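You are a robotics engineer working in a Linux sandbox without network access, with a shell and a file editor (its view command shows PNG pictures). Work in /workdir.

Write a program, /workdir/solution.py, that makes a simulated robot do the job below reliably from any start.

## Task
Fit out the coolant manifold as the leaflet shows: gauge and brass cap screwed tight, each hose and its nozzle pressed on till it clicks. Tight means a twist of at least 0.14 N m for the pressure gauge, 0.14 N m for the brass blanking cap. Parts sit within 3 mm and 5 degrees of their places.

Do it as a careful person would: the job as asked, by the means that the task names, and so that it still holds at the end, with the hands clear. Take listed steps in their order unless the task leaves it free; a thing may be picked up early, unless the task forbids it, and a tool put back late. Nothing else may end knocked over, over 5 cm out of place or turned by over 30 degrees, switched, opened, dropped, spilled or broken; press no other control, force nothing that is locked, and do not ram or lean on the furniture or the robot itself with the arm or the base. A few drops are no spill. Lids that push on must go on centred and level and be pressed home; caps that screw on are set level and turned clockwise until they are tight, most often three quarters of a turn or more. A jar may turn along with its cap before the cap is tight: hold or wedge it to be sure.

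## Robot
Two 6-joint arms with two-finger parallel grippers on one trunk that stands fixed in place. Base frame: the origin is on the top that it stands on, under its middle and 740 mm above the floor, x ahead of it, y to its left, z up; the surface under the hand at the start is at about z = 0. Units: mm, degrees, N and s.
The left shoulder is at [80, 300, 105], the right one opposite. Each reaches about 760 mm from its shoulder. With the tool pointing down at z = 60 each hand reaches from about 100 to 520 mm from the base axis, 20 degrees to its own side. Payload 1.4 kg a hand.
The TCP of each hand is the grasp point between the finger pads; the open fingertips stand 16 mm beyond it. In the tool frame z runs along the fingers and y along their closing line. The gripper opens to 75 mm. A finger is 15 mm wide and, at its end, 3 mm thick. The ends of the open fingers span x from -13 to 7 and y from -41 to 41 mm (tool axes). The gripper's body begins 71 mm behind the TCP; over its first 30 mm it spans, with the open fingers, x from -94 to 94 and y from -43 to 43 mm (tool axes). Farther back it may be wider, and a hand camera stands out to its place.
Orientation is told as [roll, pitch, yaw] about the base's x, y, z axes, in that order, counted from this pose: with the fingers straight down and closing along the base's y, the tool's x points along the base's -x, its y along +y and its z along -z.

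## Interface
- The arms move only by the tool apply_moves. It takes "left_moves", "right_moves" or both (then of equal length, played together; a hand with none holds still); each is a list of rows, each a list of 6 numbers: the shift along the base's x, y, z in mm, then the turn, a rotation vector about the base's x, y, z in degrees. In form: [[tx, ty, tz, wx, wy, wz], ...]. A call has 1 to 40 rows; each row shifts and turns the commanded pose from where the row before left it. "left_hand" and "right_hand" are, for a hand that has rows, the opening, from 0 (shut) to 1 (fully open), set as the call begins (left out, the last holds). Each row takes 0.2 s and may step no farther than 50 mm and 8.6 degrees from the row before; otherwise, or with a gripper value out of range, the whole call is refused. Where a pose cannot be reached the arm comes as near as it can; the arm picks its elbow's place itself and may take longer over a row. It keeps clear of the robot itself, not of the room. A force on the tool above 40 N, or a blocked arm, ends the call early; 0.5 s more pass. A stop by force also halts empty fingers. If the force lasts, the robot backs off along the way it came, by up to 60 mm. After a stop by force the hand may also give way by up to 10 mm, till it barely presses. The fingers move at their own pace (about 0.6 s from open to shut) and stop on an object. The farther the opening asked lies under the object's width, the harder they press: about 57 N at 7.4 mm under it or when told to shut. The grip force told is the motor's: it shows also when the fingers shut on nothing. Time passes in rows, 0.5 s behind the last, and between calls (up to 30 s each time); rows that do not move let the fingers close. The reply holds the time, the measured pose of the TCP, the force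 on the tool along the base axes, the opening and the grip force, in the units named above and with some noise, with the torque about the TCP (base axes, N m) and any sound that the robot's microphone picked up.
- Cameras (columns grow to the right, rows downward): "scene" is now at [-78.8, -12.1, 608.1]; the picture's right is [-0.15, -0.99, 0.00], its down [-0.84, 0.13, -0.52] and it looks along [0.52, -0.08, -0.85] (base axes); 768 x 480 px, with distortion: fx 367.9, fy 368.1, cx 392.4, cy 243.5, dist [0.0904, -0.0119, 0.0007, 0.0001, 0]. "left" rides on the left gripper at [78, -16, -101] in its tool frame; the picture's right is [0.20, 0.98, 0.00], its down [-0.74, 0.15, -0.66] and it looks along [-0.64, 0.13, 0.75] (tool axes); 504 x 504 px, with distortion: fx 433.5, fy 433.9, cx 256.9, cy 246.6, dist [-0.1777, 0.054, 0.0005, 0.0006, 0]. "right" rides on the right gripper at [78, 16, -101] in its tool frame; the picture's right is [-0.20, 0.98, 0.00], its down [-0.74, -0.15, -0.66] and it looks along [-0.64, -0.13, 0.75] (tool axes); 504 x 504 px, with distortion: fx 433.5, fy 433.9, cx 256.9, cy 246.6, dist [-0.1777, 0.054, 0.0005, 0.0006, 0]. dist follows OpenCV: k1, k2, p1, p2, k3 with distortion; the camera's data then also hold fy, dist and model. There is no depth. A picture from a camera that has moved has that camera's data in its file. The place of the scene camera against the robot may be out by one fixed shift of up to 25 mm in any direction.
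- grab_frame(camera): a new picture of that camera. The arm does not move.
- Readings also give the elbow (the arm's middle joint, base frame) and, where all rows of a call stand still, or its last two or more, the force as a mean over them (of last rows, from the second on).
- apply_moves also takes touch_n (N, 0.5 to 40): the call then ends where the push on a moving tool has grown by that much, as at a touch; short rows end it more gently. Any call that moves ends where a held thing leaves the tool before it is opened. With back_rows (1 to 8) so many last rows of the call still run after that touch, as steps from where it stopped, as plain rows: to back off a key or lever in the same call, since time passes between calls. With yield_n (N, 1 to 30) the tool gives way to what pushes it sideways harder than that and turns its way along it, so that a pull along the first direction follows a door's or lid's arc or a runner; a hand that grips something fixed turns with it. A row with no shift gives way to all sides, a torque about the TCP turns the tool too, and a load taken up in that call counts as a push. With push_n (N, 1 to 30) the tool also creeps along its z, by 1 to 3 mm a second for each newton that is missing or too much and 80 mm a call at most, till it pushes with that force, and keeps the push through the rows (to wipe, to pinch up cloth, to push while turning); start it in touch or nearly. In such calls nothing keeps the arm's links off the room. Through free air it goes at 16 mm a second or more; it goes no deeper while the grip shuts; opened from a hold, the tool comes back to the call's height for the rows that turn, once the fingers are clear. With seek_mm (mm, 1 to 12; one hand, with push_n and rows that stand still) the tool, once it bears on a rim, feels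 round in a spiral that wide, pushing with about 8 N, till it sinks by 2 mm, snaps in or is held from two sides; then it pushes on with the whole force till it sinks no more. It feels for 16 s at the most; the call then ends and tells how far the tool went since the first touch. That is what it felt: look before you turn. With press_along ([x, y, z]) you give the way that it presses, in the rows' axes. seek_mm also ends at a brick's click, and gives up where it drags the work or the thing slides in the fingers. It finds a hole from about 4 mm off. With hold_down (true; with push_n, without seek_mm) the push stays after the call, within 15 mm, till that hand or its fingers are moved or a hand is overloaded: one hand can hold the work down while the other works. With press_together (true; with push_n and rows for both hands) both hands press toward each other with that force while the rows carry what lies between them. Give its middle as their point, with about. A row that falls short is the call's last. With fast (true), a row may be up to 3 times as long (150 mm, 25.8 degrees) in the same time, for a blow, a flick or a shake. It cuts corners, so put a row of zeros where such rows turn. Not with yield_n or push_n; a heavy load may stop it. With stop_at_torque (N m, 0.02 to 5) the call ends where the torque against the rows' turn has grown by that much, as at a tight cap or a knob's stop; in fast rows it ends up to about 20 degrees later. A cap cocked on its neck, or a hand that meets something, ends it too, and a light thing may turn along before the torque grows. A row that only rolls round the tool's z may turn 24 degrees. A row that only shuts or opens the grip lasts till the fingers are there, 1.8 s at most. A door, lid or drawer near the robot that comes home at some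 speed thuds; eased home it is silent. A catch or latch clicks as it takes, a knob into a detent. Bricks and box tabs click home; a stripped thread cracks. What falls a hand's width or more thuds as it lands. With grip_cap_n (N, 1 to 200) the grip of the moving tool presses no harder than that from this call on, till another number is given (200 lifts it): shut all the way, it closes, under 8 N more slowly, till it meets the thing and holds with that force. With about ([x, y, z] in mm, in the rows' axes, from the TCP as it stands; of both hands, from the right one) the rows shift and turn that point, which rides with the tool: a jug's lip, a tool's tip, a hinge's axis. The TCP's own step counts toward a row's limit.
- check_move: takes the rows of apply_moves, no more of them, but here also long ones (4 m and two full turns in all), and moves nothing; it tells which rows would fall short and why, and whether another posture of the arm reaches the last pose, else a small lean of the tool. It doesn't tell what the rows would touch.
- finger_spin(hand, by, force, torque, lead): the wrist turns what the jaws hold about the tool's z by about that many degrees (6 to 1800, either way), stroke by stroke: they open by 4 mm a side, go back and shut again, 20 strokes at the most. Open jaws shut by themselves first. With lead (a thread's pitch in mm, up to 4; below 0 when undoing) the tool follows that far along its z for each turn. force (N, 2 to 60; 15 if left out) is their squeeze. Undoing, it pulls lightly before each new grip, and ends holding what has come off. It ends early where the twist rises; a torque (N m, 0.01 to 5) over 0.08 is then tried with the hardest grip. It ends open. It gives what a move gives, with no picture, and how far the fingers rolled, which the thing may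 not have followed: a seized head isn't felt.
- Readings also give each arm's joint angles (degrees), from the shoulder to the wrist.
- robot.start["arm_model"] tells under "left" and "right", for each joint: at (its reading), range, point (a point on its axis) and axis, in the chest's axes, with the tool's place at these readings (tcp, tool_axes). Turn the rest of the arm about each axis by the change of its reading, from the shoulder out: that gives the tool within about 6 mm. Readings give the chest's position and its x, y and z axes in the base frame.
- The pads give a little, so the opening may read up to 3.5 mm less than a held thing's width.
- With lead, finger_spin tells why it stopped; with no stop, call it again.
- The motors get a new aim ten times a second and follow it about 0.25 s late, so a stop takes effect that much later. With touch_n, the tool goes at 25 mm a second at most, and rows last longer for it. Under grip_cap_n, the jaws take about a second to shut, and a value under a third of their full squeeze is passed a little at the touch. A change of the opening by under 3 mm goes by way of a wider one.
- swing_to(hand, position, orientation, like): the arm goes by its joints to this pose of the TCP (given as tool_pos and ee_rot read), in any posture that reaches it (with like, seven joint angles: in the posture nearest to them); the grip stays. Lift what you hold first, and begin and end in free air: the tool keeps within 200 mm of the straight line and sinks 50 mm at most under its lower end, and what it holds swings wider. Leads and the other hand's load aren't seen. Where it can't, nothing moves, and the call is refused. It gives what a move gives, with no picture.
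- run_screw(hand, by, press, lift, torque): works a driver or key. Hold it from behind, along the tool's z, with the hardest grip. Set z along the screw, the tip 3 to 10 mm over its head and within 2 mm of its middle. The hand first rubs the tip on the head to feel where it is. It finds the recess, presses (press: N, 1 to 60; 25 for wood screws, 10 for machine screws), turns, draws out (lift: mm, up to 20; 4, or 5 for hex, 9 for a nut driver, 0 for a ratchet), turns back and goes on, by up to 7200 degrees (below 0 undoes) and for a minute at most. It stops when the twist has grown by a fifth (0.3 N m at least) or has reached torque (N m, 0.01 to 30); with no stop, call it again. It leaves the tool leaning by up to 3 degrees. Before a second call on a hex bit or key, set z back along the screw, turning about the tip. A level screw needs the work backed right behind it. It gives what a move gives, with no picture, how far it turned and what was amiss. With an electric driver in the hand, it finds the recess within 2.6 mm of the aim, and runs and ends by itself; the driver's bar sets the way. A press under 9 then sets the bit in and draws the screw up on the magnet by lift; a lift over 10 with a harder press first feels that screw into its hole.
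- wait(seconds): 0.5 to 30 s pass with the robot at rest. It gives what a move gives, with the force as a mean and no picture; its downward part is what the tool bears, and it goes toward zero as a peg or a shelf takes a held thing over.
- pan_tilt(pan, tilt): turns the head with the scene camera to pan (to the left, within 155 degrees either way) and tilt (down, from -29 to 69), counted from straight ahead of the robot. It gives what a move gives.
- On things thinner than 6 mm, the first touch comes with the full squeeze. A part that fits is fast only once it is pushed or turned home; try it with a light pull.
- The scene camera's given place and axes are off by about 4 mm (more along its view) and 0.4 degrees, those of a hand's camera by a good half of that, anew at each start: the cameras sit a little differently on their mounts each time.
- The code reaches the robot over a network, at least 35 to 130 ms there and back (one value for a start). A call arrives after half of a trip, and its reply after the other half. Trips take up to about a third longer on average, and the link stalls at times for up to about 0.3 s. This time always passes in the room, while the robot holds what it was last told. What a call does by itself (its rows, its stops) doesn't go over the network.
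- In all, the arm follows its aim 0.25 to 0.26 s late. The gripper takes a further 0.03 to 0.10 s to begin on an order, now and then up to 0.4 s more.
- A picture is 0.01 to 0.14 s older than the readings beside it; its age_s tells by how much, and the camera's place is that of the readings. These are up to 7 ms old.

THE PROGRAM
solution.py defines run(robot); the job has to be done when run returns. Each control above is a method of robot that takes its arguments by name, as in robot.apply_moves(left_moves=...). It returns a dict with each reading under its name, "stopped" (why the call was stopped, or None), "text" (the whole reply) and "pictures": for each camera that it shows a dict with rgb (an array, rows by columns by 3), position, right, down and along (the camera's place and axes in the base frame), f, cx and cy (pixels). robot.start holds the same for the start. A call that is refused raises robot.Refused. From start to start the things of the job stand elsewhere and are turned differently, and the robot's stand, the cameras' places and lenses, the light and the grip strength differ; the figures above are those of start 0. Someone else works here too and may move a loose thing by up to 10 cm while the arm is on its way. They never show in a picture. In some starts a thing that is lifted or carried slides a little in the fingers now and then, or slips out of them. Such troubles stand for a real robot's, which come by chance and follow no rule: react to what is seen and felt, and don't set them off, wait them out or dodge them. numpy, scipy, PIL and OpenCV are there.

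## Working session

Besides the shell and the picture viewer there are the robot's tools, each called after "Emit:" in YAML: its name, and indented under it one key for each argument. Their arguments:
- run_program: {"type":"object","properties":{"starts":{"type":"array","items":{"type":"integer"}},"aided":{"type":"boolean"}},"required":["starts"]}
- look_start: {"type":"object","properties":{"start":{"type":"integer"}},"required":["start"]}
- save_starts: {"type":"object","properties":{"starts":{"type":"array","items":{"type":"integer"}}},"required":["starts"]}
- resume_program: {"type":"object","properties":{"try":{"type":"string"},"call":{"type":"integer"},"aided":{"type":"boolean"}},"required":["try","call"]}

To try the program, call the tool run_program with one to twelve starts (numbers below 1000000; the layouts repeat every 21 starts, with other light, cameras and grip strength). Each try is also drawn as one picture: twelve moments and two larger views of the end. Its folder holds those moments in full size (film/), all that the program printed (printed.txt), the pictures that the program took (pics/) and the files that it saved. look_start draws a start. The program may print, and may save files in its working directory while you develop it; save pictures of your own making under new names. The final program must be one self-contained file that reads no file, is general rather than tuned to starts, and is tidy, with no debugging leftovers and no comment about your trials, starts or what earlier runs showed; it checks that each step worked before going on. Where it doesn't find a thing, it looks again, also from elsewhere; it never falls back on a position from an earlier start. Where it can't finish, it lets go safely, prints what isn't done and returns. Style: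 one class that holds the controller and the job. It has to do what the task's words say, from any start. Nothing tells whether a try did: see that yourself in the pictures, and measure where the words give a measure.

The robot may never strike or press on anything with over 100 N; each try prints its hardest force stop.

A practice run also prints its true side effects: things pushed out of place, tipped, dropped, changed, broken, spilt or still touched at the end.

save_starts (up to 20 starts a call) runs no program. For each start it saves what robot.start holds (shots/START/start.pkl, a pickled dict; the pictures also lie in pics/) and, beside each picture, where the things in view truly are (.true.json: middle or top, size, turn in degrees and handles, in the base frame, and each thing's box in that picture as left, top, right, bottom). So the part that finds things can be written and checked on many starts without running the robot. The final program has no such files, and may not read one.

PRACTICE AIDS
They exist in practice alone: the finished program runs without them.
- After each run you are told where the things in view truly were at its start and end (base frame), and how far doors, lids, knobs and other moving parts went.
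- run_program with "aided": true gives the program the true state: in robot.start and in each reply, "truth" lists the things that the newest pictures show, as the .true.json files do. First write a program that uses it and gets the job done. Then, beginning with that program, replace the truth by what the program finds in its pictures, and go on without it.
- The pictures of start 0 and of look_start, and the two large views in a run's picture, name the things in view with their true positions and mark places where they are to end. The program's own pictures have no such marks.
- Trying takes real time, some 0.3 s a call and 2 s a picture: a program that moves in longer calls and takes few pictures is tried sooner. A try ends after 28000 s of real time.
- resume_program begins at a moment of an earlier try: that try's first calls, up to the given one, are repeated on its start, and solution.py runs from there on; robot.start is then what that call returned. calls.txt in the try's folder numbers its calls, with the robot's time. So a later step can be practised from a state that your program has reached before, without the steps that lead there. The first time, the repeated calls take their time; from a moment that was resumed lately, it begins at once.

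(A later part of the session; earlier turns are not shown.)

```bash
cd /workdir/dev; sed -n 448,600p ../runs/039_start65/log.txt | grep -v "loose\|spot\|check\|grades" | sed 's/ M \[[^]]*\]//; s/press_along.*-1\]//' | cut -c1-150
```

```text
==== LOCATE needle nozzle
STATE st361.pkl call 361
  363 r 19  t 620.7 p [ -6.6 -81.2 455.2] F [ 0.5 -0.8 -1.9] o 35.4 0.1 
364 scene 68
   found show(-114,-46|0.8)
  366 l 24  t 626.6 p [-170.3  -11.   102.2] F [-0.2 -1.4  1.2] o 49.9 0.2 
367 view 69 left - 
   found NEED(-212,-98|1.9) WIDE(-216,-154|1.9) show(-113,-54|1.9)
DIRECT NEED(-212,-98|1.9) 5 cost 19.6 lean -33 h 13 0.8s
REMOVAL NEED(-212,-98|1.9) none 13.8s
  369 l 24  t 642.5 p [  6.4 521.1 424.4] F [0.4 0.1 0.7] o 49.9 0.1 
  370 r 1 {'right_hand': 0.47} t 643.2 p [ -7.1 -80.9 455.4] F [-0.   1.  -1.4] o 35.4 0.1 
  372 r 20  t 648.0 p [-186.2 -116.9   63.9] F [ 0.2 -0.3  0.5] o 35.4 0.0 
373 view 70 right - 
   again [-1.   7.3 -0.5  0.1  0.5 -0. ] [-212.5  -90.8    0.3]
  374 r 5 {'touch_n': 9} t 650.1 p [-203.3 -101.6   36. ] F [-0.3 -0.4  2.2] o 35.4 0.1 
  375 r 1  t 650.8 p [-202.1  -99.4   35.5] F [ 0.2 -0.2  0. ] o 35.4 0.0 
376 view 71 right - 
   again [0.9 0.1 0.4 0.  0.  0. ] [-211.6  -90.6    0.7]
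  377 r 2 {'touch_n': 9} t 652.1 p [-207.1  -94.2   21.3] F [ 0.4 -0.5  0.8] o 35.4 0.1 
  378 r 1 {'right_hand': 0.0} t 653.0 p [-207.4  -93.8   20.9] F [0.5 0.1 1. ] o 15.7 51.9 
   grasped lean -33 h 13
  379 r 2  t 654.0 p [-207.8  -93.4   35.2] up [-0.1  0.3] F [ 0.6  0.8 -0.4] o 15.7 51.6 
  380 r 6  t 655.7 p [-197.2 -101.1   56.5] up [-0.6  0.3] F [-0.9  0.5 -0.6] o 15.7 51.7 
381 view 72 right - 
   hold 33 1.00 33 39 [ -2.6  -0.9 -11. ] [-0.  -0.7  0.1] foot [-200.4  -97.5   35.8] ('true', [141.0, -318.0, 56.0], 0, 170.0)
  383 r 40  t 665.3 p [-13.2 -61.3 220.8] up [-10.8 -18.6] F [-0.1 -0.5 -1.7] o 15.7 51.7 
  384 r 11  t 668.0 p [ -3.7   2.6 190.9] up [ 0.1 -0.3] F [ 0.1 -1.1  0.9] o 15.7 51.8 
385 view 73 right placed [ 1.1  0.5  0.3 -0.   0.2 -0. ]
   EASED 13 0.87 15 21 [ 0.8 -0.1  2.1] [ 0.1 -0.   0. ] foot [  0.8  -0.6 170.1] ('true', [340.0, -220.0, 192.0], 1, -10.0)
   fit None long  0 0.00 [0. 0. 0. 0. 0. 0.]
  386 r 4  t 669.6 p [ -4.3   2.6 165.9] up [ 0.1 -0.2] F [1.4 0.  1. ] o 15.7 52.4 
  387 r 1  t 670.3 p [ -4.7   4.4 166.8] up [-0.5  0.1] F [ 0.6 -0.3 -1.1] o 15.7 51.9 
  388 r 1  t 671.1 p [ -4.9   2.6 166.4] up [-0.2  0.3] F [-2.4 -0.7 -2.1] o 15.7 51.8 
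389 view 74 right placed [0.9 0.8 0.  0.  0.2 0. ]
   SLID 10 0.67 10 22 [ -1.4  -1.2 -11.4] [ -1.4  -1.2 -11.4] foot [ -1.7   1.  145.7] ('true', [338.0, -219.0, 167.0], 1, -10.0)
   fit None long  0 0.00 [0. 0. 0. 0. 0. 0.]
  390 r 8  t 673.4 p [ -5.8   4.3 166. ] up [0.1 0.1] F [-0.4  0.1 -0.1] o 15.7 51.4 
  391 r 1  t 674.2 p [ -5.7   4.4 163.8] up [0.  0.1] F [ 0.8 -0.4  0.1] o 15.7 51.5 
  392 r 1  t 674.9 p [ -6.9   5.  164.3] up [-0.1 -0.1] F [ 0.4  0.1 -0.9] o 15.7 52.5 
  393 r 1  t 675.7 p [ -6.5   4.  164.5] up [-0.3 -0. ] F [ 0.1 -0.5 -0.2] o 15.7 52.8 
394 view 75 right - 
   EASED 10 0.34 24 25 [-0.6 -0.3 -0.6] [-0.5 -0.4 -0.3] foot [ -1.2  -0.1 145.4] ('true', [337.0, -218.0, 166.0], 12, -9.0)
   fit None long  5 0.71 [ 1.6 -3.   0.  -0.2 -0.1  0. ]
  395 r 1  t 676.6 p [ -4.3   2.3 166.2] up [-0.5  0.2] F [ 1.2  0.4 -0.2] o 15.7 52.2 
  396 r 1  t 677.4 p [ -3.4   1.  164.8] up [-0.3  0.3] F [-1.1 -0.5  0.2] o 15.7 52.4 
397 view 76 right - 
   hold 27 0.79 30 32 [ 0.1 -0.4 -0.3] [-0. -0. -0.] foot [  2.   -3.4 145.3] ('true', [340.0, -221.0, 166.0], 13, -9.0)
   fit None long  8 0.33 [ 1.7 -1.9  0.  -0.3 -0.  -0. ]
  398 r 1  t 678.5 p [ -5.1   1.5 164.5] up [-0.2 -0.1] F [-0.1 -1.8 -1.7] o 15.7 51.6 
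  399 r 1  t 679.2 p [ -5.4   4.8 165.7] up [-0.3 -0.3] F [-0.6 -0.6  0.1] o 15.7 52.0 
  400 r 1  t 679.9 p [ -5.4   4.9 165.2] up [-0.2 -0.2] F [-0.3  0.1  1.2] o 15.7 51.7 
  401 r 15 {'push_n': 15, '} t 683.5 p [ -7.3   4.9 153.4] up [-4.2  3. ] F [-13.    5.2  14.7] o 15.7 52.1 
  402 r 6  t 685.2 p [ -8.    4.3 154.4] up [-1.1  0.2] F [ 0.7 -0.6  4.8] o 15.7 52.0 
  403 r 3  t 686.4 p [ -7.5   4.5 155. ] up [ 0.6 -1.1] F [ 0.6 -1.6  2.8] o 15.7 52.1 
  404 r 3  t 687.5 p [ -7.3   5.2 155.2] up [ 0.7 -0.8] F [ 0.5 -0.4  2.1] o 15.7 52.2 
  405 r 3  t 688.7 p [ -7.3   5.6 155.4] up [ 0.6 -0.3] F [ 1.9 -2.7  2.6] o 15.7 52.0 
  406 r 3  t 689.8 p [ -6.8   5.1 155.6] up [ 0.7 -0.2] F [ 1.6 -0.2  1.9] o 15.7 51.5 
  407 r 4  t 691.2 p [ -7.4   4.8 156.4] up [ 1.8 -0.4] F [ 4.6 -1.9 -2.6] o 15.7 51.9 
408 view 77 right - 
   hold 22 0.81 22 27 [ 1.6 -2.4 -0.2] [0. 0. 0.] foot [ -2.6   0.6 137. ] ('true', [337.0, -217.0, 158.0], 11, -10.0)
   fit None long  2 1.00 [-0.4  0.1 -0.   0.   0.  -0. ]
  409 r 2  t 692.6 p [ -7.2   4.9 156.9] up [ 1.8 -0.5] F [ 4.6 -2.9 -5.3] o 15.7 52.1 
  410 r 1  t 693.3 p [ -8.5   6.3 171.6] up [-0.7 -0. ] F [ 0.2 -0.8 -1.1] o 15.7 52.3 
  411 r 1  t 694.1 p [ -6.8   4.2 167.7] up [-0.4  0.2] F [0.3 0.6 0. ] o 15.7 51.7 
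  412 r 1  t 694.8 p [ -5.6   4.1 164.9] up [-0.5  0.1] F [-1.3 -0.9 -0.1] o 15.7 51.8 
413 view 78 right - 
   hold 27 0.84 28 29 [ 0.1 -0.2 -0.2] [-0. -0. -0.] foot [  0.    0.1 145.6] ('true', [337.0, -217.0, 167.0], 13, -10.0)
   fit None long  0 0.00 [0. 0. 0. 0. 0. 0.]
  414 r 15 {'push_n': 17, '} t 698.6 p [ -6.9   4.3 153. ] up [-4.7  2.8] F [-17.4   6.9  16.4] o 15.7 51.6 
  415 r 6  t 700.3 p [ -7.8   4.  154. ] up [-1.  -0.1] F [ 1.3 -1.2  3. ] o 15.7 52.2 
  416 r 3  t 701.5 p [ -7.3   3.7 154.4] up [ 0.6 -0.8] F [ 1.  -0.7  3.4] o 15.7 51.9 
  417 r 3  t 702.6 p [ -7.3   4.4 154.6] up [ 0.7 -0.7] F [ 1.1 -0.7  3.3] o 15.7 51.5 
  418 r 3  t 703.8 p [ -7.2   4.8 155.1] up [ 0.5 -0.6] F [-0.5 -0.9  3.5] o 15.7 51.8 
  419 r 3  t 704.9 p [ -7.6   4.9 155.5] up [ 0.2 -0.3] F [ 1.9 -0.3  2.1] o 15.7 52.5 
  420 r 4  t 706.3 p [ -7.4   4.6 156.6] up [ 1.7 -0.4] F [ 5.6 -3.3 -3.8] o 15.7 51.9 
421 view 79 right - 
   hold 22 0.81 23 26 [ 0.7 -1.1 -0.2] [0. 0. 0.] foot [ -2.8   0.8 137. ] ('true', [337.0, -217.0, 158.0], 10, -10.0)
   fit None long  6 0.86 [-0.5  0.4 -0.   0.   0.1 -0. ]
  422 r 2  t 707.4 p [ -7.3   4.7 157.3] up [ 1.6 -0.5] F [ 6.2 -3.2 -4.6] o 15.7 52.1 
  423 r 1  t 708.2 p [-10.6   5.7 171.4] up [ 0.2 -0.1] F [-0.7 -0.4  0.5] o 15.7 52.0 
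  424 r 1  t 709.0 p [ -7.2   5.7 166.5] up [-0.2  0. ] F [-1.2 -1.9 -0.4] o 15.7 52.2 
  425 r 1  t 709.8 p [ -6.2   4.3 165.7] up [-0.2 -0. ] F [1.4 1.7 0.7] o 15.7 51.8 
426 view 80 right - 
   hold 24 0.80 24 24 [ 1.  -1.5  0. ] [-0. -0.  0.] foot [ -0.8  -0.5 146. ] ('true', [337.0, -217.0, 167.0], 12, -10.0)
   fit None long  0 0.00 [-0.  0.  0.  0.  0.  0.]
  427 r 15 {'push_n': 19, ', 'seek_mm': 5} t 727.5 p [-10.7   5.6 150.8] up [-9.7  3.4] F [ 0.4 -1.   7. ] o 15.7 51.3 ['the right tool went since the
  428 r 9  t 729.9 p [ -7.    3.4 152.2] up [ 1.4 -0.5] F [-0.3  1.1  7.6] o 15.7 52.4 ['heard: snap']
  429 r 3  t 731.0 p [ -7.9   4.5 152.1] up [ 1.4 -0.5] F [ 1.8 -0.5  4.9] o 15.7 52.2 
  430 r 3  t 732.2 p [ -7.7   4.9 152.3] up [ 1.1 -0.5] F [ 3.9 -1.7  4.8] o 15.7 52.3 
  431 r 3  t 733.3 p [ -7.6   4.8 152.3] up [ 0.9 -0.5] F [ 1.4 -0.6  5. ] o 15.7 51.8 
  432 r 3  t 734.5 p [ -7.6   4.7 152.7] up [ 0.9 -0.4] F [ 2.5 -0.2  2.1] o 15.7 52.1 
  433 r 3  t 735.6 p [ -7.2   4.9 152.8] up [ 0.5 -0. ] F [ 1. -1.  4.] o 15.7 52.0 
  434 r 3  t 736.8 p [ -7.2   4.6 153. ] up [ 0.5 -0. ] F [ 2.9 -0.7  2.3] o 15.7 52.3 
  435 r 4  t 738.1 p [ -7.2   4.4 153.9] up [ 1.4 -0.7] F [ 4.8 -2.9 -4.2] o 15.7 52.8 
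436 view 81 right - 
   hold 21 0.78 22 24 [ 1.  -1.4  0. ] [0. 0. 0.] foot [ -2.3   0.4 134.6] ('true', [337.0, -218.0, 155.0], 10, -10.0)
   fit None long  5 0.45 [-0.5  0.4 -0.   0.   0.  -0. ]
  437 r 2  t 739.3 p [ -7.4   4.3 154.9] up [ 1.7 -1.1] F [ 7.1 -5.  -8.6] o 15.7 52.2 
  438 r 1  t 740.1 p [ -7.    5.1 156.4] up [ 2.2 -0.4] F [ 9.  -4.5 -9.9] o 15.7 51.5 
  439 r 1  t 740.8 p [ -5.9   6.3 174.4] up [-0.8  1.4] F [ 1.2  0.6 -1.1] o 15.7 52.1 ['heard: pop']
  440 r 1  t 741.6 p [ -8.2   2.4 173.7] up [-1.6  0.3] F [-0.6  0.5 -0.2] o 15.7 51.8 
  441 r 1  t 742.3 p [ -6.    3.4 165.5] up [-0.6  0. ] F [-0.9  0.5  0.6] o 15.7 52.0 
442 view 82 right - 
   hold 26 0.81 28 28 [ 0.9 -1.4  0. ] [-0. -0. -0.] foot [ -0.5  -0.6 146.3] ('true', [337.0, -218.0, 167.0], 12, -10.0)
   fit None long  0 0.00 [-0. -0.  0.  0.  0.  0.]
  443 r 15 {'push_n': 21, ', 'seek_mm': 8} t 760.3 p [-11.    4.9 150.9] up [-9.6  2.4] F [1.8 0.  9.1] o 15.7 51.7 ['the right tool went since the fi
  444 r 9  t 762.6 p [ -7.1   3.4 152.2] up [ 1.6 -0.4] F [0.2 0.2 7.5] o 15.7 51.9 ['heard: snap']
  445 r 4  t 764.0 p [ -7.7   4.5 152. ] up [ 1.3 -0.6] F [ 1.7 -1.   6.1] o 15.7 52.6 
  446 r 3  t 765.1 p [ -7.8   4.4 152.2] up [ 1.3 -0.4] F [ 2.  -0.3  4.3] o 15.7 51.9 
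  447 r 3  t 766.2 p [ -7.9   4.6 152.4] up [ 0.7 -0.4] F [ 4.  -1.1  3. ] o 15.7 52.1 
  448 r 3  t 767.4 p [ -7.5   4.6 152.6] up [ 0.6 -0.2] F [2.8 0.2 3.7] o 15.7 51.8 
  449 r 3  t 768.5 p [ -7.2   4.5 153.1] up [ 0.5 -0.2] F [ 3.  -1.7  2.8] o 15.7 51.9 
  450 r 3  t 769.7 p [ -6.8   4.  153.3] up [ 0.4 -0.1] F [ 0.5 -1.5  2. ] o 15.7 51.9 
  451 r 4  t 771.0 p [ -7.    4.1 153.9] up [ 1.8 -1. ] F [ 4.  -1.7 -2.1] o 15.7 52.4 
SETBACK Setback('it does not click')
STATE st451.pkl call 451
STOPPED stopped in row 18 (right hand): the force on the tool passed its limit at 40 N (the readings are from after the stop); the commanded pose is n
  453 r 40  t 776.1 p [ -9.4 -10.  155.5] up [-25.6 -43.7] F [-4.8  0.4  5.2] o 15.7 51.7 ['stops so far: 1, the hardest at 40 N', 'stopped in row 18 
STOPPED stopped in row 13 (right hand): the force on the tool passed its limit at 44 N (the readings are from after the stop); the commanded pose is n
  461 r 22  t 782.1 p [-17.1  -2.4 154.9] up [-29.4 -23.5] F [-0.2 -1.2  0.4] o 16.0 52.1 ['stops so far: 2, the hardest at 44 N', 'stopped in row 13 
  463 r 40  t 791.6 p [ -26.6 -218.8   84.8] up [-40.8  35.4] F [ 1.2 -0.6  0. ] o 16.0 52.0 ['stops so far: 2, the hardest at 44 N']
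  464 r 31  t 798.4 p [-120.9 -314.2   54.4] up [12.   7.1] F [-0.1  0.1  0.4] o 16.0 52.3 ['stops so far: 2, the hardest at 44 N']
465 view 83 right - 
   hold 35 0.80 34 38 [-1.2  2.  -0.2] [-0.  0.  0.] foot [-118.5 -314.1   34. ] ('true', [225.0, -532.0, 51.0], 5, 54.0)
  466 r 4 {'touch_n': 8} t 800.1 p [-117.1 -314.    30.9] up [11.3  4.1] F [-0.5  0.4  1.1] o 16.0 52.0 ['stops so far: 2, the hardest at 44 N']
  467 r 1  t 800.9 p [-117.3 -312.7   28.3] up [10.9  4.1] F [ 0.8 -2.8 -0.2] o 16.0 51.8 ['stops so far: 2, the hardest at 44 N']
  468 r 10 {'push_n': 3, '} t 803.5 p [-116.3 -312.8   23.3] up [10.4  4.2] F [-0.5  0.1  3.3] o 16.0 52.4 ['stops so far: 2, the hardest at 44 N']
  469 r 3  t 804.6 p [-116.  -312.4   23.4] up [10.6  3.9] F [-0.3 -1.1  3.1] o 16.0 51.9 ['stops so far: 2, the hardest at 44 N']
  470 r 3  t 805.8 p [-115.9 -311.8   23.5] up [11.   4.1] F [-0.7 -0.1  0.1] o 16.0 51.9 ['stops so far: 2, the hardest at 44 N']
  471 r 1 {'right_hand': 0.47} t 806.7 p [-116.  -311.9   22.5] up [11.5  4.5] F [-0.3  0.8  0.3] o 35.1 0.1 ['stops so far: 2, the hardest at 44 N']
  472 r 8  t 808.9 p [-138.4 -319.2   59.5] F [-0.1  0.7 -0.5] o 35.1 0.0 ['stops so far: 2, the hardest at 44 N']
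SET DOWN NEED(-113,-312|1.5)
  473 r 1 {'right_hand': 0.47} t 809.6 p [-138.4 -319.3   59.5] F [-0.2  0.5 -0.3] o 35.1 0.0 ['stops so far: 2, the hardest at 44 N']
  474 r 8  t 811.8 p [-157.9 -327.4   94.2] F [-0.1  0.9 -0.4] o 35.1 0.0 ['stops so far: 2, the hardest at 44 N']
==== LOCATE needle nozzle
STATE st474.pkl call 474
  476 r 29  t 818.3 p [-10.  -81.5 458.6] F [ 0.  -1.3  0.1] o 35.1 0.1 ['stops so far: 2, the hardest at 44 N']
477 scene 84
```

```bash
cd /workdir/dev; python3 vw.py 039_start65 72 73 74 75 76 78; sed -n 684,790p ../runs/039_start65/log.txt | grep -v "loose\|spot\|check" | sed 's/ M \[[^]]*\]//; s/press_along.*-1\]//; s/.stops so far[^N]*N.//' | cut -c1-150 | head -90
```

```text
==== LOCATE wide nozzle
STATE st533.pkl call 533
  535 r 16  t 896.0 p [ -9.1 -80.9 455. ] F [-0.2  0.5  0.2] o 44.0 0.1 []
536 scene 100
   found 
  538 r 20  t 901.0 p [-194.9 -154.1   69.8] F [-0.   0.6 -0.2] o 44.0 0.1 []
539 view 101 right - 
   found wide(-217,-146|1.5)
  541 r 20  t 906.0 p [-10.1 -80.3 452.3] F [-0.8  0.3 -0.7] o 44.0 0.1 []
  543 l 23  t 911.3 p [-210.8   24.9  108.8] F [-0.8  3.4 -0.6] o 49.9 0.0 []
544 view 102 left - 
   found WIDE(-213,-154|1.9)
DIRECT WIDE(-213,-154|1.9) 24 cost 6.1 lean -1 h 10 1.1s
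  546 l 23  t 917.9 p [  6.4 519.2 424.7] F [-0.4 -0.2  0.1] o 49.9 0.0 []
  547 r 1 {'right_hand': 0.47} t 918.7 p [-10.2 -80.5 452.8] F [-0.   0.6  0.2] o 34.9 0.1 []
  555 r 19  t 923.6 p [-210.8 -159.3   61.5] F [0.3 0.  0.9] o 34.9 0.1 []
556 view 103 right - 
   grades share 0.89 match 0.92 shown 1.00 fill 0.93 |
   again [-2.7  8.8 -0.  -0.4  0.9 -0. ] [-215.5 -145.1    0.3]
  557 r 4 {'touch_n': 9} t 925.4 p [-214.  -148.5   38.7] F [ 1.6 -1.4  0.5] o 34.9 0.1 ['right hand out of reach, approached as far as the arm can: r
  558 r 1  t 926.2 p [-213.9 -148.4   38.7] F [ 1.5 -1.1  0.3] o 34.9 0.1 ['right hand out of reach, approached as far as the arm can: row 1 (row ', ]
  559 r 1  t 926.9 p [-214.  -148.4   38.7] F [ 0.9 -0.6  1.9] o 34.9 0.0 ['right hand out of reach, approached as far as the arm can: row 1 (row ', ]
  560 r 1  t 927.6 p [-214.2 -148.6   38.4] F [2.  0.1 1. ] o 34.9 0.1 ['right hand out of reach, approached as far as the arm can: row 1 (row ', ]
  561 r 1  t 928.4 p [-214.2 -148.6   38.4] F [ 0.7 -1.6  1.6] o 34.9 0.1 ['right hand out of reach, approached as far as the arm can: row 1 (row ', ]
  562 r 1  t 929.1 p [-214.2 -148.6   38.4] F [ 0.5 -0.6  1.8] o 34.9 0.1 ['right hand out of reach, approached as far as the arm can: row 1 (row ', ]
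563 view 104 right - 
   grades share 0.81 match 0.91 shown 1.00 fill 0.92 |
   again [-0.2 -0.6  0.  -0.4  0.7 -0. ] [-215.6 -145.8    0.3]
  564 r 3 {'touch_n': 9} t 930.0 p [-214.2 -148.6   38.3] F [ 0.9 -0.4  0.4] o 34.9 0.1 ['right hand out of reach, approached as far as the arm can: r
  565 r 1  t 930.8 p [-214.2 -148.6   38.3] F [ 1.1 -0.6  1. ] o 34.9 0.1 ['right hand out of reach, approached as far as the arm can: row 1 (row ', ]
  566 r 1  t 931.5 p [-214.2 -148.6   38.3] F [ 0.8 -1.2  0.7] o 34.9 0.1 ['right hand out of reach, approached as far as the arm can: row 1 (row ', ]
  567 r 1  t 932.2 p [-214.2 -148.6   38.3] F [ 0.9 -0.5  2.1] o 34.9 0.1 ['right hand out of reach, approached as far as the arm can: row 1 (row ', ]
  568 r 1  t 933.0 p [-214.1 -148.5   38.3] F [1.7 0.6 1.2] o 34.9 0.0 ['right hand out of reach, approached as far as the arm can: row 1 (row ', ]
  569 r 1  t 933.8 p [-214.1 -148.5   38.3] F [ 2.7 -0.9  2.2] o 34.9 0.1 ['right hand out of reach, approached as far as the arm can: row 1 (row ', ]
SETBACK Setback('the hand does not get to its place')
STATE st569.pkl call 569
  570 r 1 {'right_hand': 0.47} t 934.5 p [-214.1 -148.5   38.3] F [ 1.4 -0.1  0.6] o 34.9 0.1 []
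  571 r 8  t 936.7 p [-214.5 -149.3   75.1] F [ 0.7  0.  -0.8] o 34.5 0.1 []
==== LOCATE wide nozzle
STATE st571.pkl call 571
  573 r 19  t 941.2 p [ -9.5 -80.9 450.4] F [ 0.  -0.2  0.3] o 34.5 0.0 []
574 scene 105
   found 
  576 l 23  t 946.9 p [-199.    17.4  133.4] F [ 1.2 -1.1  0.9] o 49.9 0.1 []
577 view 106 left - 
   found WIDE(-213,-153|1.8)
DIRECT WIDE(-213,-153|1.8) 21 cost 7.4 lean -10 h 11 1.0s
  579 l 23  t 953.4 p [  6.8 521.9 425.2] F [ 0.4 -0.6  0.7] o 49.9 0.1 []
  580 r 1 {'right_hand': 0.47} t 954.1 p [ -9.3 -80.9 451.3] F [ 0.5 -0.2 -0.5] o 34.5 0.1 []
  588 r 19  t 959.1 p [-194.5 -149.2   58.6] F [ 0.1 -0.1  0. ] o 34.5 0.0 []
589 view 107 right - 
   grades share 0.70 match 0.86 shown 1.00 fill 0.97 |
   again [-3.1  9.1  0.5  0.   0.8 -0. ] [-216.5 -144.4    0.7]
  590 r 4 {'touch_n': 9} t 960.9 p [-207.  -144.8   39.4] F [ 2.2 -0.9  1.3] o 34.5 0.0 ['right hand out of reach, approached as far as the arm can: r
  591 r 1  t 961.6 p [-207.1 -145.    39.5] F [ 2.4 -1.6  0.5] o 34.5 0.1 ['right hand out of reach, approached as far as the arm can: row 1 (row ', ]
  592 r 1  t 962.4 p [-207.2 -145.    39.5] F [ 2.4 -1.3  1.3] o 34.5 0.0 ['right hand out of reach, approached as far as the arm can: row 1 (row ', ]
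  593 r 1  t 963.1 p [-207.2 -145.    39.5] F [ 2.6 -1.5  1.4] o 34.5 0.0 ['right hand out of reach, approached as far as the arm can: row 1 (row ', ]
  594 r 1  t 963.9 p [-207.2 -145.    39.5] F [ 1.5 -1.5  1.2] o 34.5 0.1 ['right hand out of reach, approached as far as the arm can: row 1 (row ', ]
  595 r 1  t 964.6 p [-207.2 -145.    39.5] F [ 2.8 -1.5  1. ] o 34.5 0.1 ['right hand out of reach, approached as far as the arm can: row 1 (row ', ]
SETBACK Setback('the hand does not get to its place')
STATE st595.pkl call 595
  596 r 1 {'right_hand': 0.46} t 965.4 p [-207.2 -145.    39.4] F [ 2.9 -2.1  1.3] o 34.5 0.1 []
  597 r 8  t 967.5 p [-193.9 -141.    73.1] F [ 0.5 -0.2 -0.4] o 34.5 0.1 []
==== LOCATE wide nozzle
STATE st597.pkl call 597
  599 r 19  t 972.0 p [ -8.1 -81.7 450.5] F [ 0.3  0.1 -1. ] o 34.5 0.1 []
600 scene 108
   found 
  602 l 23  t 977.6 p [-226.8   18.4  134. ] F [0.2 0.4 0.1] o 49.9 0.0 []
603 view 109 left - 
   found WIDE(-213,-154|1.8)
DIRECT WIDE(-213,-154|1.8) 23 cost 10.2 lean -33 h 12 1.0s
  605 l 23  t 984.3 p [  4.6 521.7 423.5] F [-0.1 -0.2  1.6] o 49.9 0.1 []
  606 r 1 {'right_hand': 0.47} t 985.0 p [ -8.  -81.1 452. ] F [0.1 0.3 0.6] o 34.5 0.0 []
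  608 r 26  t 991.0 p [-199.1 -176.    55.8] F [0.2 0.4 1.6] o 34.5 0.0 []
609 view 110 right - 
   grades share 0.00 match -0.09 shown 1.00 fill -0.60 |
   again [-2.5 10.5  0.7 -0.8  0.1 -0. ] [-215.8 -143.9    1. ]
  610 r 4 {'touch_n': 9} t 993.0 p [-211.9 -154.1   34.3] F [ 0.2 -1.3 -0.5] o 34.5 0.0 []
  611 r 1  t 993.8 p [-210.  -155.2   34.4] F [-0.7 -0.5  0.3] o 34.5 0.0 []
612 view 111 right - 
   grades share 0.69 match 0.86 shown 1.00 fill 0.79 |
   again [ 0.7 -0.4 -0.4  0.8 -0.8  0. ] [-215.2 -144.4    0.5]
  613 r 2 {'touch_n': 9} t 995.0 p [-212.3 -149.4   21.3] F [-0.1 -0.2  0.9] o 34.5 0.0 []
  614 r 1  t 995.8 p [-212.9 -148.5   19.9] F [ 0.5 -0.6  1.6] o 34.5 0.1 []
  615 r 1 {'right_hand': 0.0} t 996.9 p [-213.1 -148.6   19.9] F [ 0.3 -0.2  1.1] o 15.8 51.9 []
   grasped lean -33 h 12
  616 r 2  t 997.9 p [-214.5 -146.6   33.2] up [-0.7 -0.3] F [ 1.   0.7 -0.9] o 15.8 51.9 []
```

View /workdir/tmp/m.png

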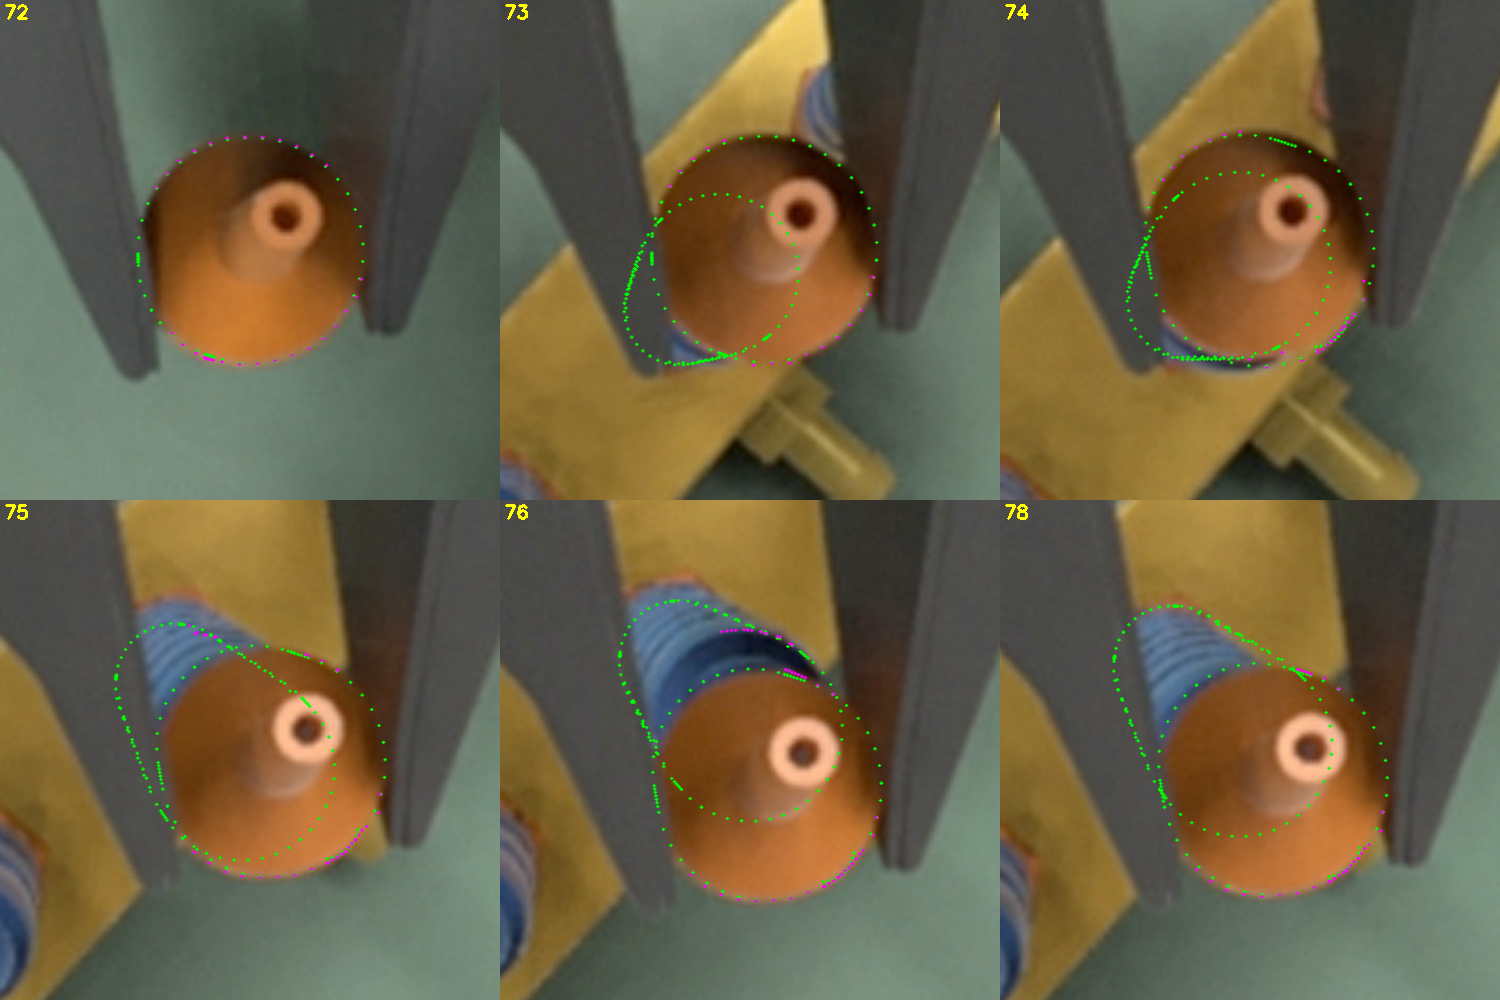

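```bash
cd /workdir/dev; sed -n 95,215p src/d_vision.py; cat slips.py; cat src/c_things.py
```

```text
    return np.c_[centre + radius * outward, np.cross(Z, outward), outward]


def prism_outline(corners, bottom, top, eye, counts):
    edges = []
    for a, b, count in zip(corners, np.roll(corners, -1, 0), counts):
        outward = unit(np.cross(b - a, Z))
        near = (eye - a) @ outward > 0
        height = Z * (bottom if near else top)
        edges.append(line_edge(a + height, b + height, outward + (-Z if near else Z), count))
    return np.vstack(edges)


def manifold_edges(eye):
    wide, long, high = MANIFOLD
    body = np.array([[-wide, -long, 0], [wide, -long, 0], [wide, long, 0], [-wide, long, 0]])
    nuts = [prism_outline(10.16 * circle(6) + spigot * Y, high, 36.85, eye, [3] * 6) for spigot in SPIGOTS]
    bores = [ring_edge(spigot, 2.78, 12) for spigot in SPIGOTS] + [ring_edge(nipple, 3.32, 12) for nipple in NIPPLES]
    groups = [("brass", "bench", .5, prism_outline(body, 1.25, high, eye, [8, 50, 8, 50])),
              ("orange", None, .5, np.vstack(nuts)), ("dark", None, .25, np.vstack(bores))]
    if eye[0] < -60:
        label = np.array([[-wide, y, z] for y, z in ((-42.1, 8.8), (42.1, 8.8), (42.1, 21), (-42.1, 21))])
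        sides = zip(label, np.roll(label, -1, 0), (-Z, Y, Z, -Y), (20, 3, 20, 3))
        groups.append(("white", "brass", .3, np.vstack([line_edge(*side) for side in sides])))
    return groups


def behind_part(part, eye, points):
    """Which points the eye cannot see for the part; all in the part's frame."""
    rays = unit(points - eye)
    nearest = ((Z * part.height / 2 - eye) * rays).sum(1)
    reach = np.hypot(part.height / 2, part.radius)
    distance = nearest[:, None] + np.linspace(-reach, reach, 60)
    probes = eye + rays[:, None] * distance[..., None]
    inside = length(probes[..., :2]) < np.interp(probes[..., 2], part.profile[:, 1], part.profile[:, 0], 0, 0)
    return inside, distance < length(points - eye)[:, None]


def part_outline(part, eye):
    """The outline of a turned part as seen from the eye, in the part's frame."""
    profile = np.vstack([[0, 0], part.profile, [0, part.height]])
    along = np.diff(profile, axis=0)
    normals = unit(along[:, ::-1] * [1, -1])
    radial, bearing, rows = circle(40), np.arctan2(eye[1], eye[0]), []
    facing = normals[:, :1] * (radial @ eye - profile[:-1, :1]) + normals[:, 1:] * (eye[2] - profile[:-1, 1:]) > 0
    for i, (radius, height) in enumerate(part.profile):
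        outward = radial[facing[i] != facing[i + 1]]
        points = radius * outward + height * Z
        tangent = np.cross(Z, outward)
        normal = unit(np.cross(tangent, points - eye))
        mean = normals[i] + normals[i + 1]
        normal *= np.sign((normal * (mean[0] * outward + mean[1] * Z)).sum(1))[:, None]
        rows.append(np.c_[points, tangent, normal])
    for (radius, height), step, normal in zip(profile, along, normals):
        cosine = (radius - normal[1] * (eye[2] - height) / max(normal[0], 1e-6)) / max(length(eye[:2]), 1e-6)
        for angle in bearing + np.arccos(cosine) * np.array([1, -1]) if abs(cosine) < 1 else ():
            outward = np.array([np.cos(angle), np.sin(angle), 0])
            foot = radius * outward + height * Z
            rows.append(line_edge(foot, foot + step[0] * outward + step[1] * Z, normal[0] * outward + normal[1] * Z,
                                  int(length(step) / 2 + 1)))
    rows = np.vstack(rows)
    return rows[~behind_part(part, eye, rows[:, :3] + .3 * rows[:, 6:])[0].any(1)]


def part_edges(part, eye):
    dial = ("light", None, .4, ring_edge(Z * part.height, DIAL_RADIUS, 60))
    if part is FALLEN_GAUGE:
        return [("case", None, .45, part_outline(part, eye))] + [dial] * bool(unit(eye - Z * part.height)[2] > .3)
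    return [dial if part is GAUGE else (part.colour, None, .45, part_outline(part, eye))]


def find_edges(view, pixels, normals, inside, outside, reach):
    """Along each normal: the offset of the strongest step out of the inside colour, and its contrast."""
    offsets = np.arange(-reach - 3, reach + 3.01, .5)
    lines = pixels[:, None] + normals[:, None] * offsets[:, None]

    def before_and_after(name):
        means = ndimage.uniform_filter1d(sample(view.maps[name], lines), 5, axis=1)
        return means[:, 2:-10], means[:, 10:-2]

    contrast = np.subtract(*before_and_after(inside))
    if outside:
        contrast = np.minimum(contrast, before_and_after(outside)[1])
    best = np.argmax(contrast * (1 - .3 * (offsets[6:-6] / reach) ** 2), 1)
    offset, steps = offsets[6 + best], np.arange(-2.5, 2.51, .5)
    for _ in range(2):
        colours = sample(view.rgb, pixels[:, None] + normals[:, None] * (offset[:, None] + steps)[..., None])
        colours -= colours[:, -2:].mean(1, keepdims=True)
        step = colours[:, :2].mean(1, keepdims=True)
        share = np.clip((colours * step).sum(2) / ((step * step).sum(2) + 1e-3), 0, 1)
        slope = np.diff(share, axis=1).clip(max=0) ** 2 + 1e-9
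        offset = offset + np.clip(slope @ (steps[1:] - .25) / slope.sum(1), -1, 1)
    return offset, contrast[np.arange(len(best)), best]


def match_edges(view, groups, in_camera, reach):
    """Model points with the pixel and normal of the edge found for each, and how many were in sight."""
    matches, shown = [np.zeros((0, 7))], 0
    for inside, outside, least, rows in groups:
        pixels, ahead, out = (to_pixels(view, carry(in_camera, rows[:, :3] + .1 * way))
                              for way in (0, rows[:, 3:6], rows[:, 6:]))
        normals = unit(ahead - pixels)[:, ::-1] * [1, -1]
        normals *= np.where(((out - pixels) * normals).sum(1) < 0, -1, 1)[:, None]
        depth = sample(view.depth, pixels[:, None] + 4 * circle(4)[:, :2]).min(1, initial=FAR)
        clear = depth > length(carry(in_camera, rows[:, :3]))
        if clear.any():
            offset, contrast = find_edges(view, pixels[clear], normals[clear], inside, outside, reach)
            found = pixels[clear] + normals[clear] * offset[:, None]
            matches.append(np.c_[rows[clear, :3], found, normals[clear]][contrast > least])
            shown += clear.sum()
    return np.vstack(matches), shown


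def fit_edges(view, edges, in_camera, pose, weight, reaches, start=None, bleed=0.):
    """Moves a pose, held to its first value by weight, till the model's edges lie on the picture's.

    in_camera(pose) places the model in the camera's frame; edges(eye) gives its edge groups.
    All edges together may seem to lie bleed pixels farther out or in than they do.
    """
    prior, pose = pose, pose if start is None else start
    nudges = .01 * np.eye(7, 6, -1)
import glob,re,sys
for f in sorted(glob.glob(f'/workdir/runs/{sys.argv[1]}*/log.txt')):
    L=open(f).read().split('\n'); g=None; part=''; out=[]; n=0; t=0
    for i,l in enumerate(L):
        if 'LOCATE' in l: part=l.split()[2]
        m=re.search(r' t ([\d.]+) p \[(.*?)\]',l)
        if m: t=float(m.group(1)); p=m.group(2)
        if 'grasped' in l or "_hand': 0.0}" in l: n+='grasped' in l; g=t; done=False
        if g and not done and ('left the tool' in l or 'slipped out' in l): out.append(f'#{n} {part} OUT +{t-g:.1f}s z{float(p.split()[2]):.0f}'); done=True
        if 'SLID' in l and g: out.append(f'#{n} {part} slid +{t-g:.1f}s')
    if out: print(f.split('/')[3],n,'|',' ; '.join(out)[:330])

# ---------------------------------------------------------------- the things

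def hose_profile(joints):
    ribs = [(radius, 14 * i + z) for i in range(joints) for radius, z in ((8.1, 0), (8.45, 8.5), (5, 13.6))]
    head = (8.1, 0), (8.4, 6), (8.1, 14), (4.4, 14.8), (5.5, 16.7), (5.8, 18.6), (5.5, 20.5), (4.3, 22.4)
    return ribs + [(radius, 14 * joints + z) for radius, z in head]


def falls(profile):
    """For each whole degree of tilt: the height of a part's foot when it touches the bench, and the tilt it falls to."""
    tilts, (radii, heights) = np.arange(181), profile.T
    sine, cosine = np.sin(np.radians(tilts)), np.cos(np.radians(tilts))
    foot = (np.outer(sine, radii) - np.outer(cosine, heights)).max(1)
    shell = length(np.diff(profile, axis=0)) * (radii[1:] + radii[:-1])
    energy = foot + cosine * np.average((heights[1:] + heights[:-1]) / 2, weights=shell)
    lower = tilts - 1 + np.lib.stride_tricks.sliding_window_view(np.r_[np.inf, energy, np.inf], 3).argmin(1)
    for _ in range(8):
        lower = lower[lower]
    return foot, lower


def make_part(name, colour, profile, seat, hold, base=None):
    """A turned part: its outline as (radius, height) from the foot up, its foot's place when fitted,
    the heights between which it may be pinched, and the part that it goes on."""
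    profile = np.array(profile, float)
    foot, falls_to = falls(profile)
    return Bag(name=name, colour=colour, profile=profile, radius=profile[:, 0].max(), height=profile[-1, 1],
               foot=foot, falls_to=falls_to, seat=np.array([0, *seat], float), hold=hold, base=base,
               threaded=colour not in ("blue", "orange"))


GAUGE = make_part("pressure gauge", "white", [(9.5, 0), (9.5, 13.9), (20, 14), (20, 34)], (100, 34), (24, 26))
FALLEN_GAUGE = Bag(**vars(GAUGE))  # known by its whole outline, as its dial may not show
CAP = make_part("brass blanking cap", "warm", [(12.85, 0), (12.85, 14.9), (11.8, 16)], (-100, 34), (9, 11))
LONG_HOSE = make_part("long hose", "blue", hose_profile(6), (0, 36), (28, 55))
MEDIUM_HOSE = make_part("medium hose", "blue", hose_profile(4), (42, 36), (26, 48))
SHORT_HOSE = make_part("short hose", "blue", hose_profile(2), (-42, 36), (22, 32))
NEEDLE = make_part("needle nozzle", "orange", [(8.1, 0), (8.5, 13), (2.95, 19), (1.95, 40)],
                   (0, 134), (8, 10), LONG_HOSE)
SHOWER = make_part("shower nozzle", "orange", [(8.1, 0), (8.5, 11), (6, 16), (13, 23), (13, 31), (12.3, 32)],
                   (42, 106), (26, 28), MEDIUM_HOSE)
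WIDE = make_part("wide nozzle", "orange", [(8.1, 0), (8.45, 13), (6.9, 18), (6.2, 27), (5.2, 28)],
                 (-42, 78), (8, 10), SHORT_HOSE)
PARTS = [GAUGE, CAP, LONG_HOSE, MEDIUM_HOSE, SHORT_HOSE, NEEDLE, SHOWER, WIDE]
OVERLAP = 8.5  # how far a fitted part reaches down over its spigot, nipple or hose
PITCH = 1.5
DIAL_RADIUS = 17.85
MANIFOLD = np.array([19.83, 121.7, 30.])
SPIGOTS = np.array([[0, y, 45.] for y in (-42, 0, 42)])
NIPPLES = np.array([[0, y, 41.45] for y in (-100, 100)])

SPIGOT_BLOCKS = [(spigot[:2], (10, 10), spigot[2]) for spigot in SPIGOTS]
MANIFOLD_BLOCKS = [((0, 0), MANIFOLD[:2], 30), ((0, 0), (12, 140), 8), ((33, 0), (15, 7), 22), *SPIGOT_BLOCKS,
                   *((nipple[:2], (7, 7), nipple[2]) for nipple in NIPPLES)]
```

```bash
cd /workdir/dev; sed -n 215,271p src/d_vision.py; grep -h "SLID" ../runs/03[89]*/log.txt | cut -c1-150; grep -c EASED ../runs/03[89]*/log.txt | xargs | sed 's/..\/runs\///g; s/\/log.txt//g'; ls t*.py; grep -l check_hold t*.py
```

```text
    nudges = .01 * np.eye(7, 6, -1)
    for reach in reaches:
        placed = in_camera(pose)
        matches, shown = match_edges(view, edges(inverse(placed)[:3, 3]), placed, reach)
        for _ in range(3):
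            pixels = to_pixels(view, carry(in_camera(nudged(pose, nudges)), matches[:, :3]))
            miss = ((pixels - matches[:, 3:5]) * matches[:, 5:]).sum(-1)
            slopes = (miss[1:] - miss[0]) / .01
            trust = 1 / (1 + (miss[0] * 4 / reach) ** 2) / max(reach / 2, 1) ** 2
            weighted = (slopes - (slopes @ trust)[:, None] * bleed ** 2 / (1 + bleed ** 2 * trust.sum())) * trust
            pull = weighted @ miss[0] + weight @ step_between(prior, pose)
            pose = nudged(pose, -np.linalg.solve(weighted @ slopes.T + weight, pull))
    good = int((abs(miss[0]) < 1).sum())
    return Bag(pose=pose, weight=weighted @ slopes.T, good=good, share=good / max(shown, 1), matches=matches)


def loosened(weight, spread):
    """The weight of a measurement that has this much more scatter."""
    return weight @ np.linalg.inv(np.eye(6) + np.diag(np.square(spread)) @ weight)


def aim_at_manifold(view, span):
    """The camera's pose, turned by up to span pixels so that the manifold's colours fall into place."""
    along = np.arange(-115, 116, 10.)
    clues = [([[x, y, z] for y in along for x, z in ((-14, 30), (14, 30), (-19, 5))], "brass", 1),
             ([[x, spigot[1] + y, 37] for spigot in SPIGOTS for x in (-5, 0, 5) for y in (-5, 0, 5)], "orange", 2),
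             ([[x, y, z] for y in along for x, z in ((27, 30), (-27, 0))], "brass", -1),
             ([[x, y, 30] for x in (-10, 0, 10) for y in (-130, 130)], "brass", -2)]
    steps = np.linspace(-span, span, 41)
    shifts = np.stack(np.meshgrid(steps, steps), -1).reshape(-1, 1, 2)
    tried = []
    for roll in np.linspace(-1, 1, 5) * span / 16:
        pose = view.pose @ frame(turn(roll * Z))
        scores = sum(gain * sample(view.maps[name], to_pixels(view, carry(inverse(pose), points)) + shifts).sum(1)
                     for points, name, gain in clues)
        right, down = np.degrees(shifts[scores.argmax(), 0] / view.lens[0, 0])
        tried.append((scores.max(), pose @ frame(turn([down, -right, 0]))))
    return max(tried, key=lambda entry: entry[0])[1]


def find_manifold(view):
    """The manifold's pose in a scene picture: three orange spigots in a row on a brass bar; or None."""
    labels, count = ndimage.label(view.maps["orange"] > .5)
    if count < 3:
        return None
    spots = at_height(view, np.array(ndimage.center_of_mass(labels > 0, labels, range(1, count + 1)))[:, ::-1], 38)
    best, best_share = None, .45
    for i, j in np.argwhere(abs(length(spots[:, None] - spots) - 84) < 10):
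        middle, along = (spots[i] + spots[j]) / 2 * [1, 1, 0], unit(spots[i] - spots[j])
        pose = frame(np.c_[np.cross(along, Z), along, Z], middle)
        if length(spots - middle - 38 * Z).min() < 8 and carry(inverse(pose), [view.pose[:3, 3]])[0, 0] < 0:
            top = carry(pose, [[x, y, 30] for x in (-14, 14) for y in range(-115, 116, 10)])
            share = sample(view.maps["brass"], project(view, top)).mean()
            if share > best_share:
                best, best_share = pose, share
    return best

   SLID 36 0.55 36 54 [-0.1  0.8  2.3] [-0.1  0.8  2.3] foot [  0.3  41.5 141.1] ('true', [325.0, 199.0, 159.0], 2, 144.0)
   SLID 17 0.49 17 26 [ -4.5   1.2 -13.2] [ -4.5   1.2 -13.2] foot [-191.6  -56.7   36.3] ('true', [146.0, -273.0, 47.0], 2, 142.0)
   SLID 63 0.61 70 92 [ 0.9 -3.2 -0.4] [ 0.9 -3.2 -0.4] foot [ 89.  230.2  45.1] ('true', [428.0, 9.0, 97.0], 1, -68.0)
   SLID 10 0.67 10 22 [ -1.4  -1.2 -11.4] [ -1.4  -1.2 -11.4] foot [ -1.7   1.  145.7] ('true', [338.0, -219.0, 167.0], 1, -10.0)
   SLID 8 0.24 9 22 [0.2 3.2 9. ] [0.2 3.2 9. ] foot [ -1.  -98.6  66.7] ('true', [289.0, -319.0, 75.0], 2, 175.0)
   SLID 52 0.53 53 69 [0.7 0.8 2.4] [0.7 0.8 2.4] foot [ 19.7 175.   43.5] ('true', [308.0, -47.0, 82.0], 0, -89.0)
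   SLID 19 0.53 19 29 [3.2 8.  9.8] [3.2 8.  9.8] foot [-44.6 -75.   34.1] ('true', [265.0, -192.0, 41.0], 91, 84.0)
038_start64:1 038_start75:0 038_start76:0 038_start77:0 038_start78:0 038_start79:1 038_start80:3 038_start81:2 038_start82:0 038_start83:0 039_start63:0 039_start65:5 039_start66:1 039_start67:2 039_start68:0 039_start69:0 039_start70:1 039_start71:2 039_start72:1 039_start73:1 039_start74:2 039_start82:1
t1.py
t10.py
t11.py
t12.py
t13.py
t14.py
t15.py
t16.py
t17.py
t18.py
t19.py
t2.py
t20.py
t21.py
t22.py
t23.py
t24.py
t25.py
t26.py
t27.py
t28.py
t29.py
t3.py
t30.py
t31.py
t32.py
t33.py
t34.py
t35.py
t36.py
t37.py
t4.py
t40.py
t41.py
t42.py
t43.py
t44.py
t45.py
t46.py
t47.py
t48.py
t5.py
t50.py
t51.py
t52.py
t53.py
t54.py
t55.py
t56.py
t57.py
t58.py
t6.py
t7.py
t8.py
t9.py
tip.py
```

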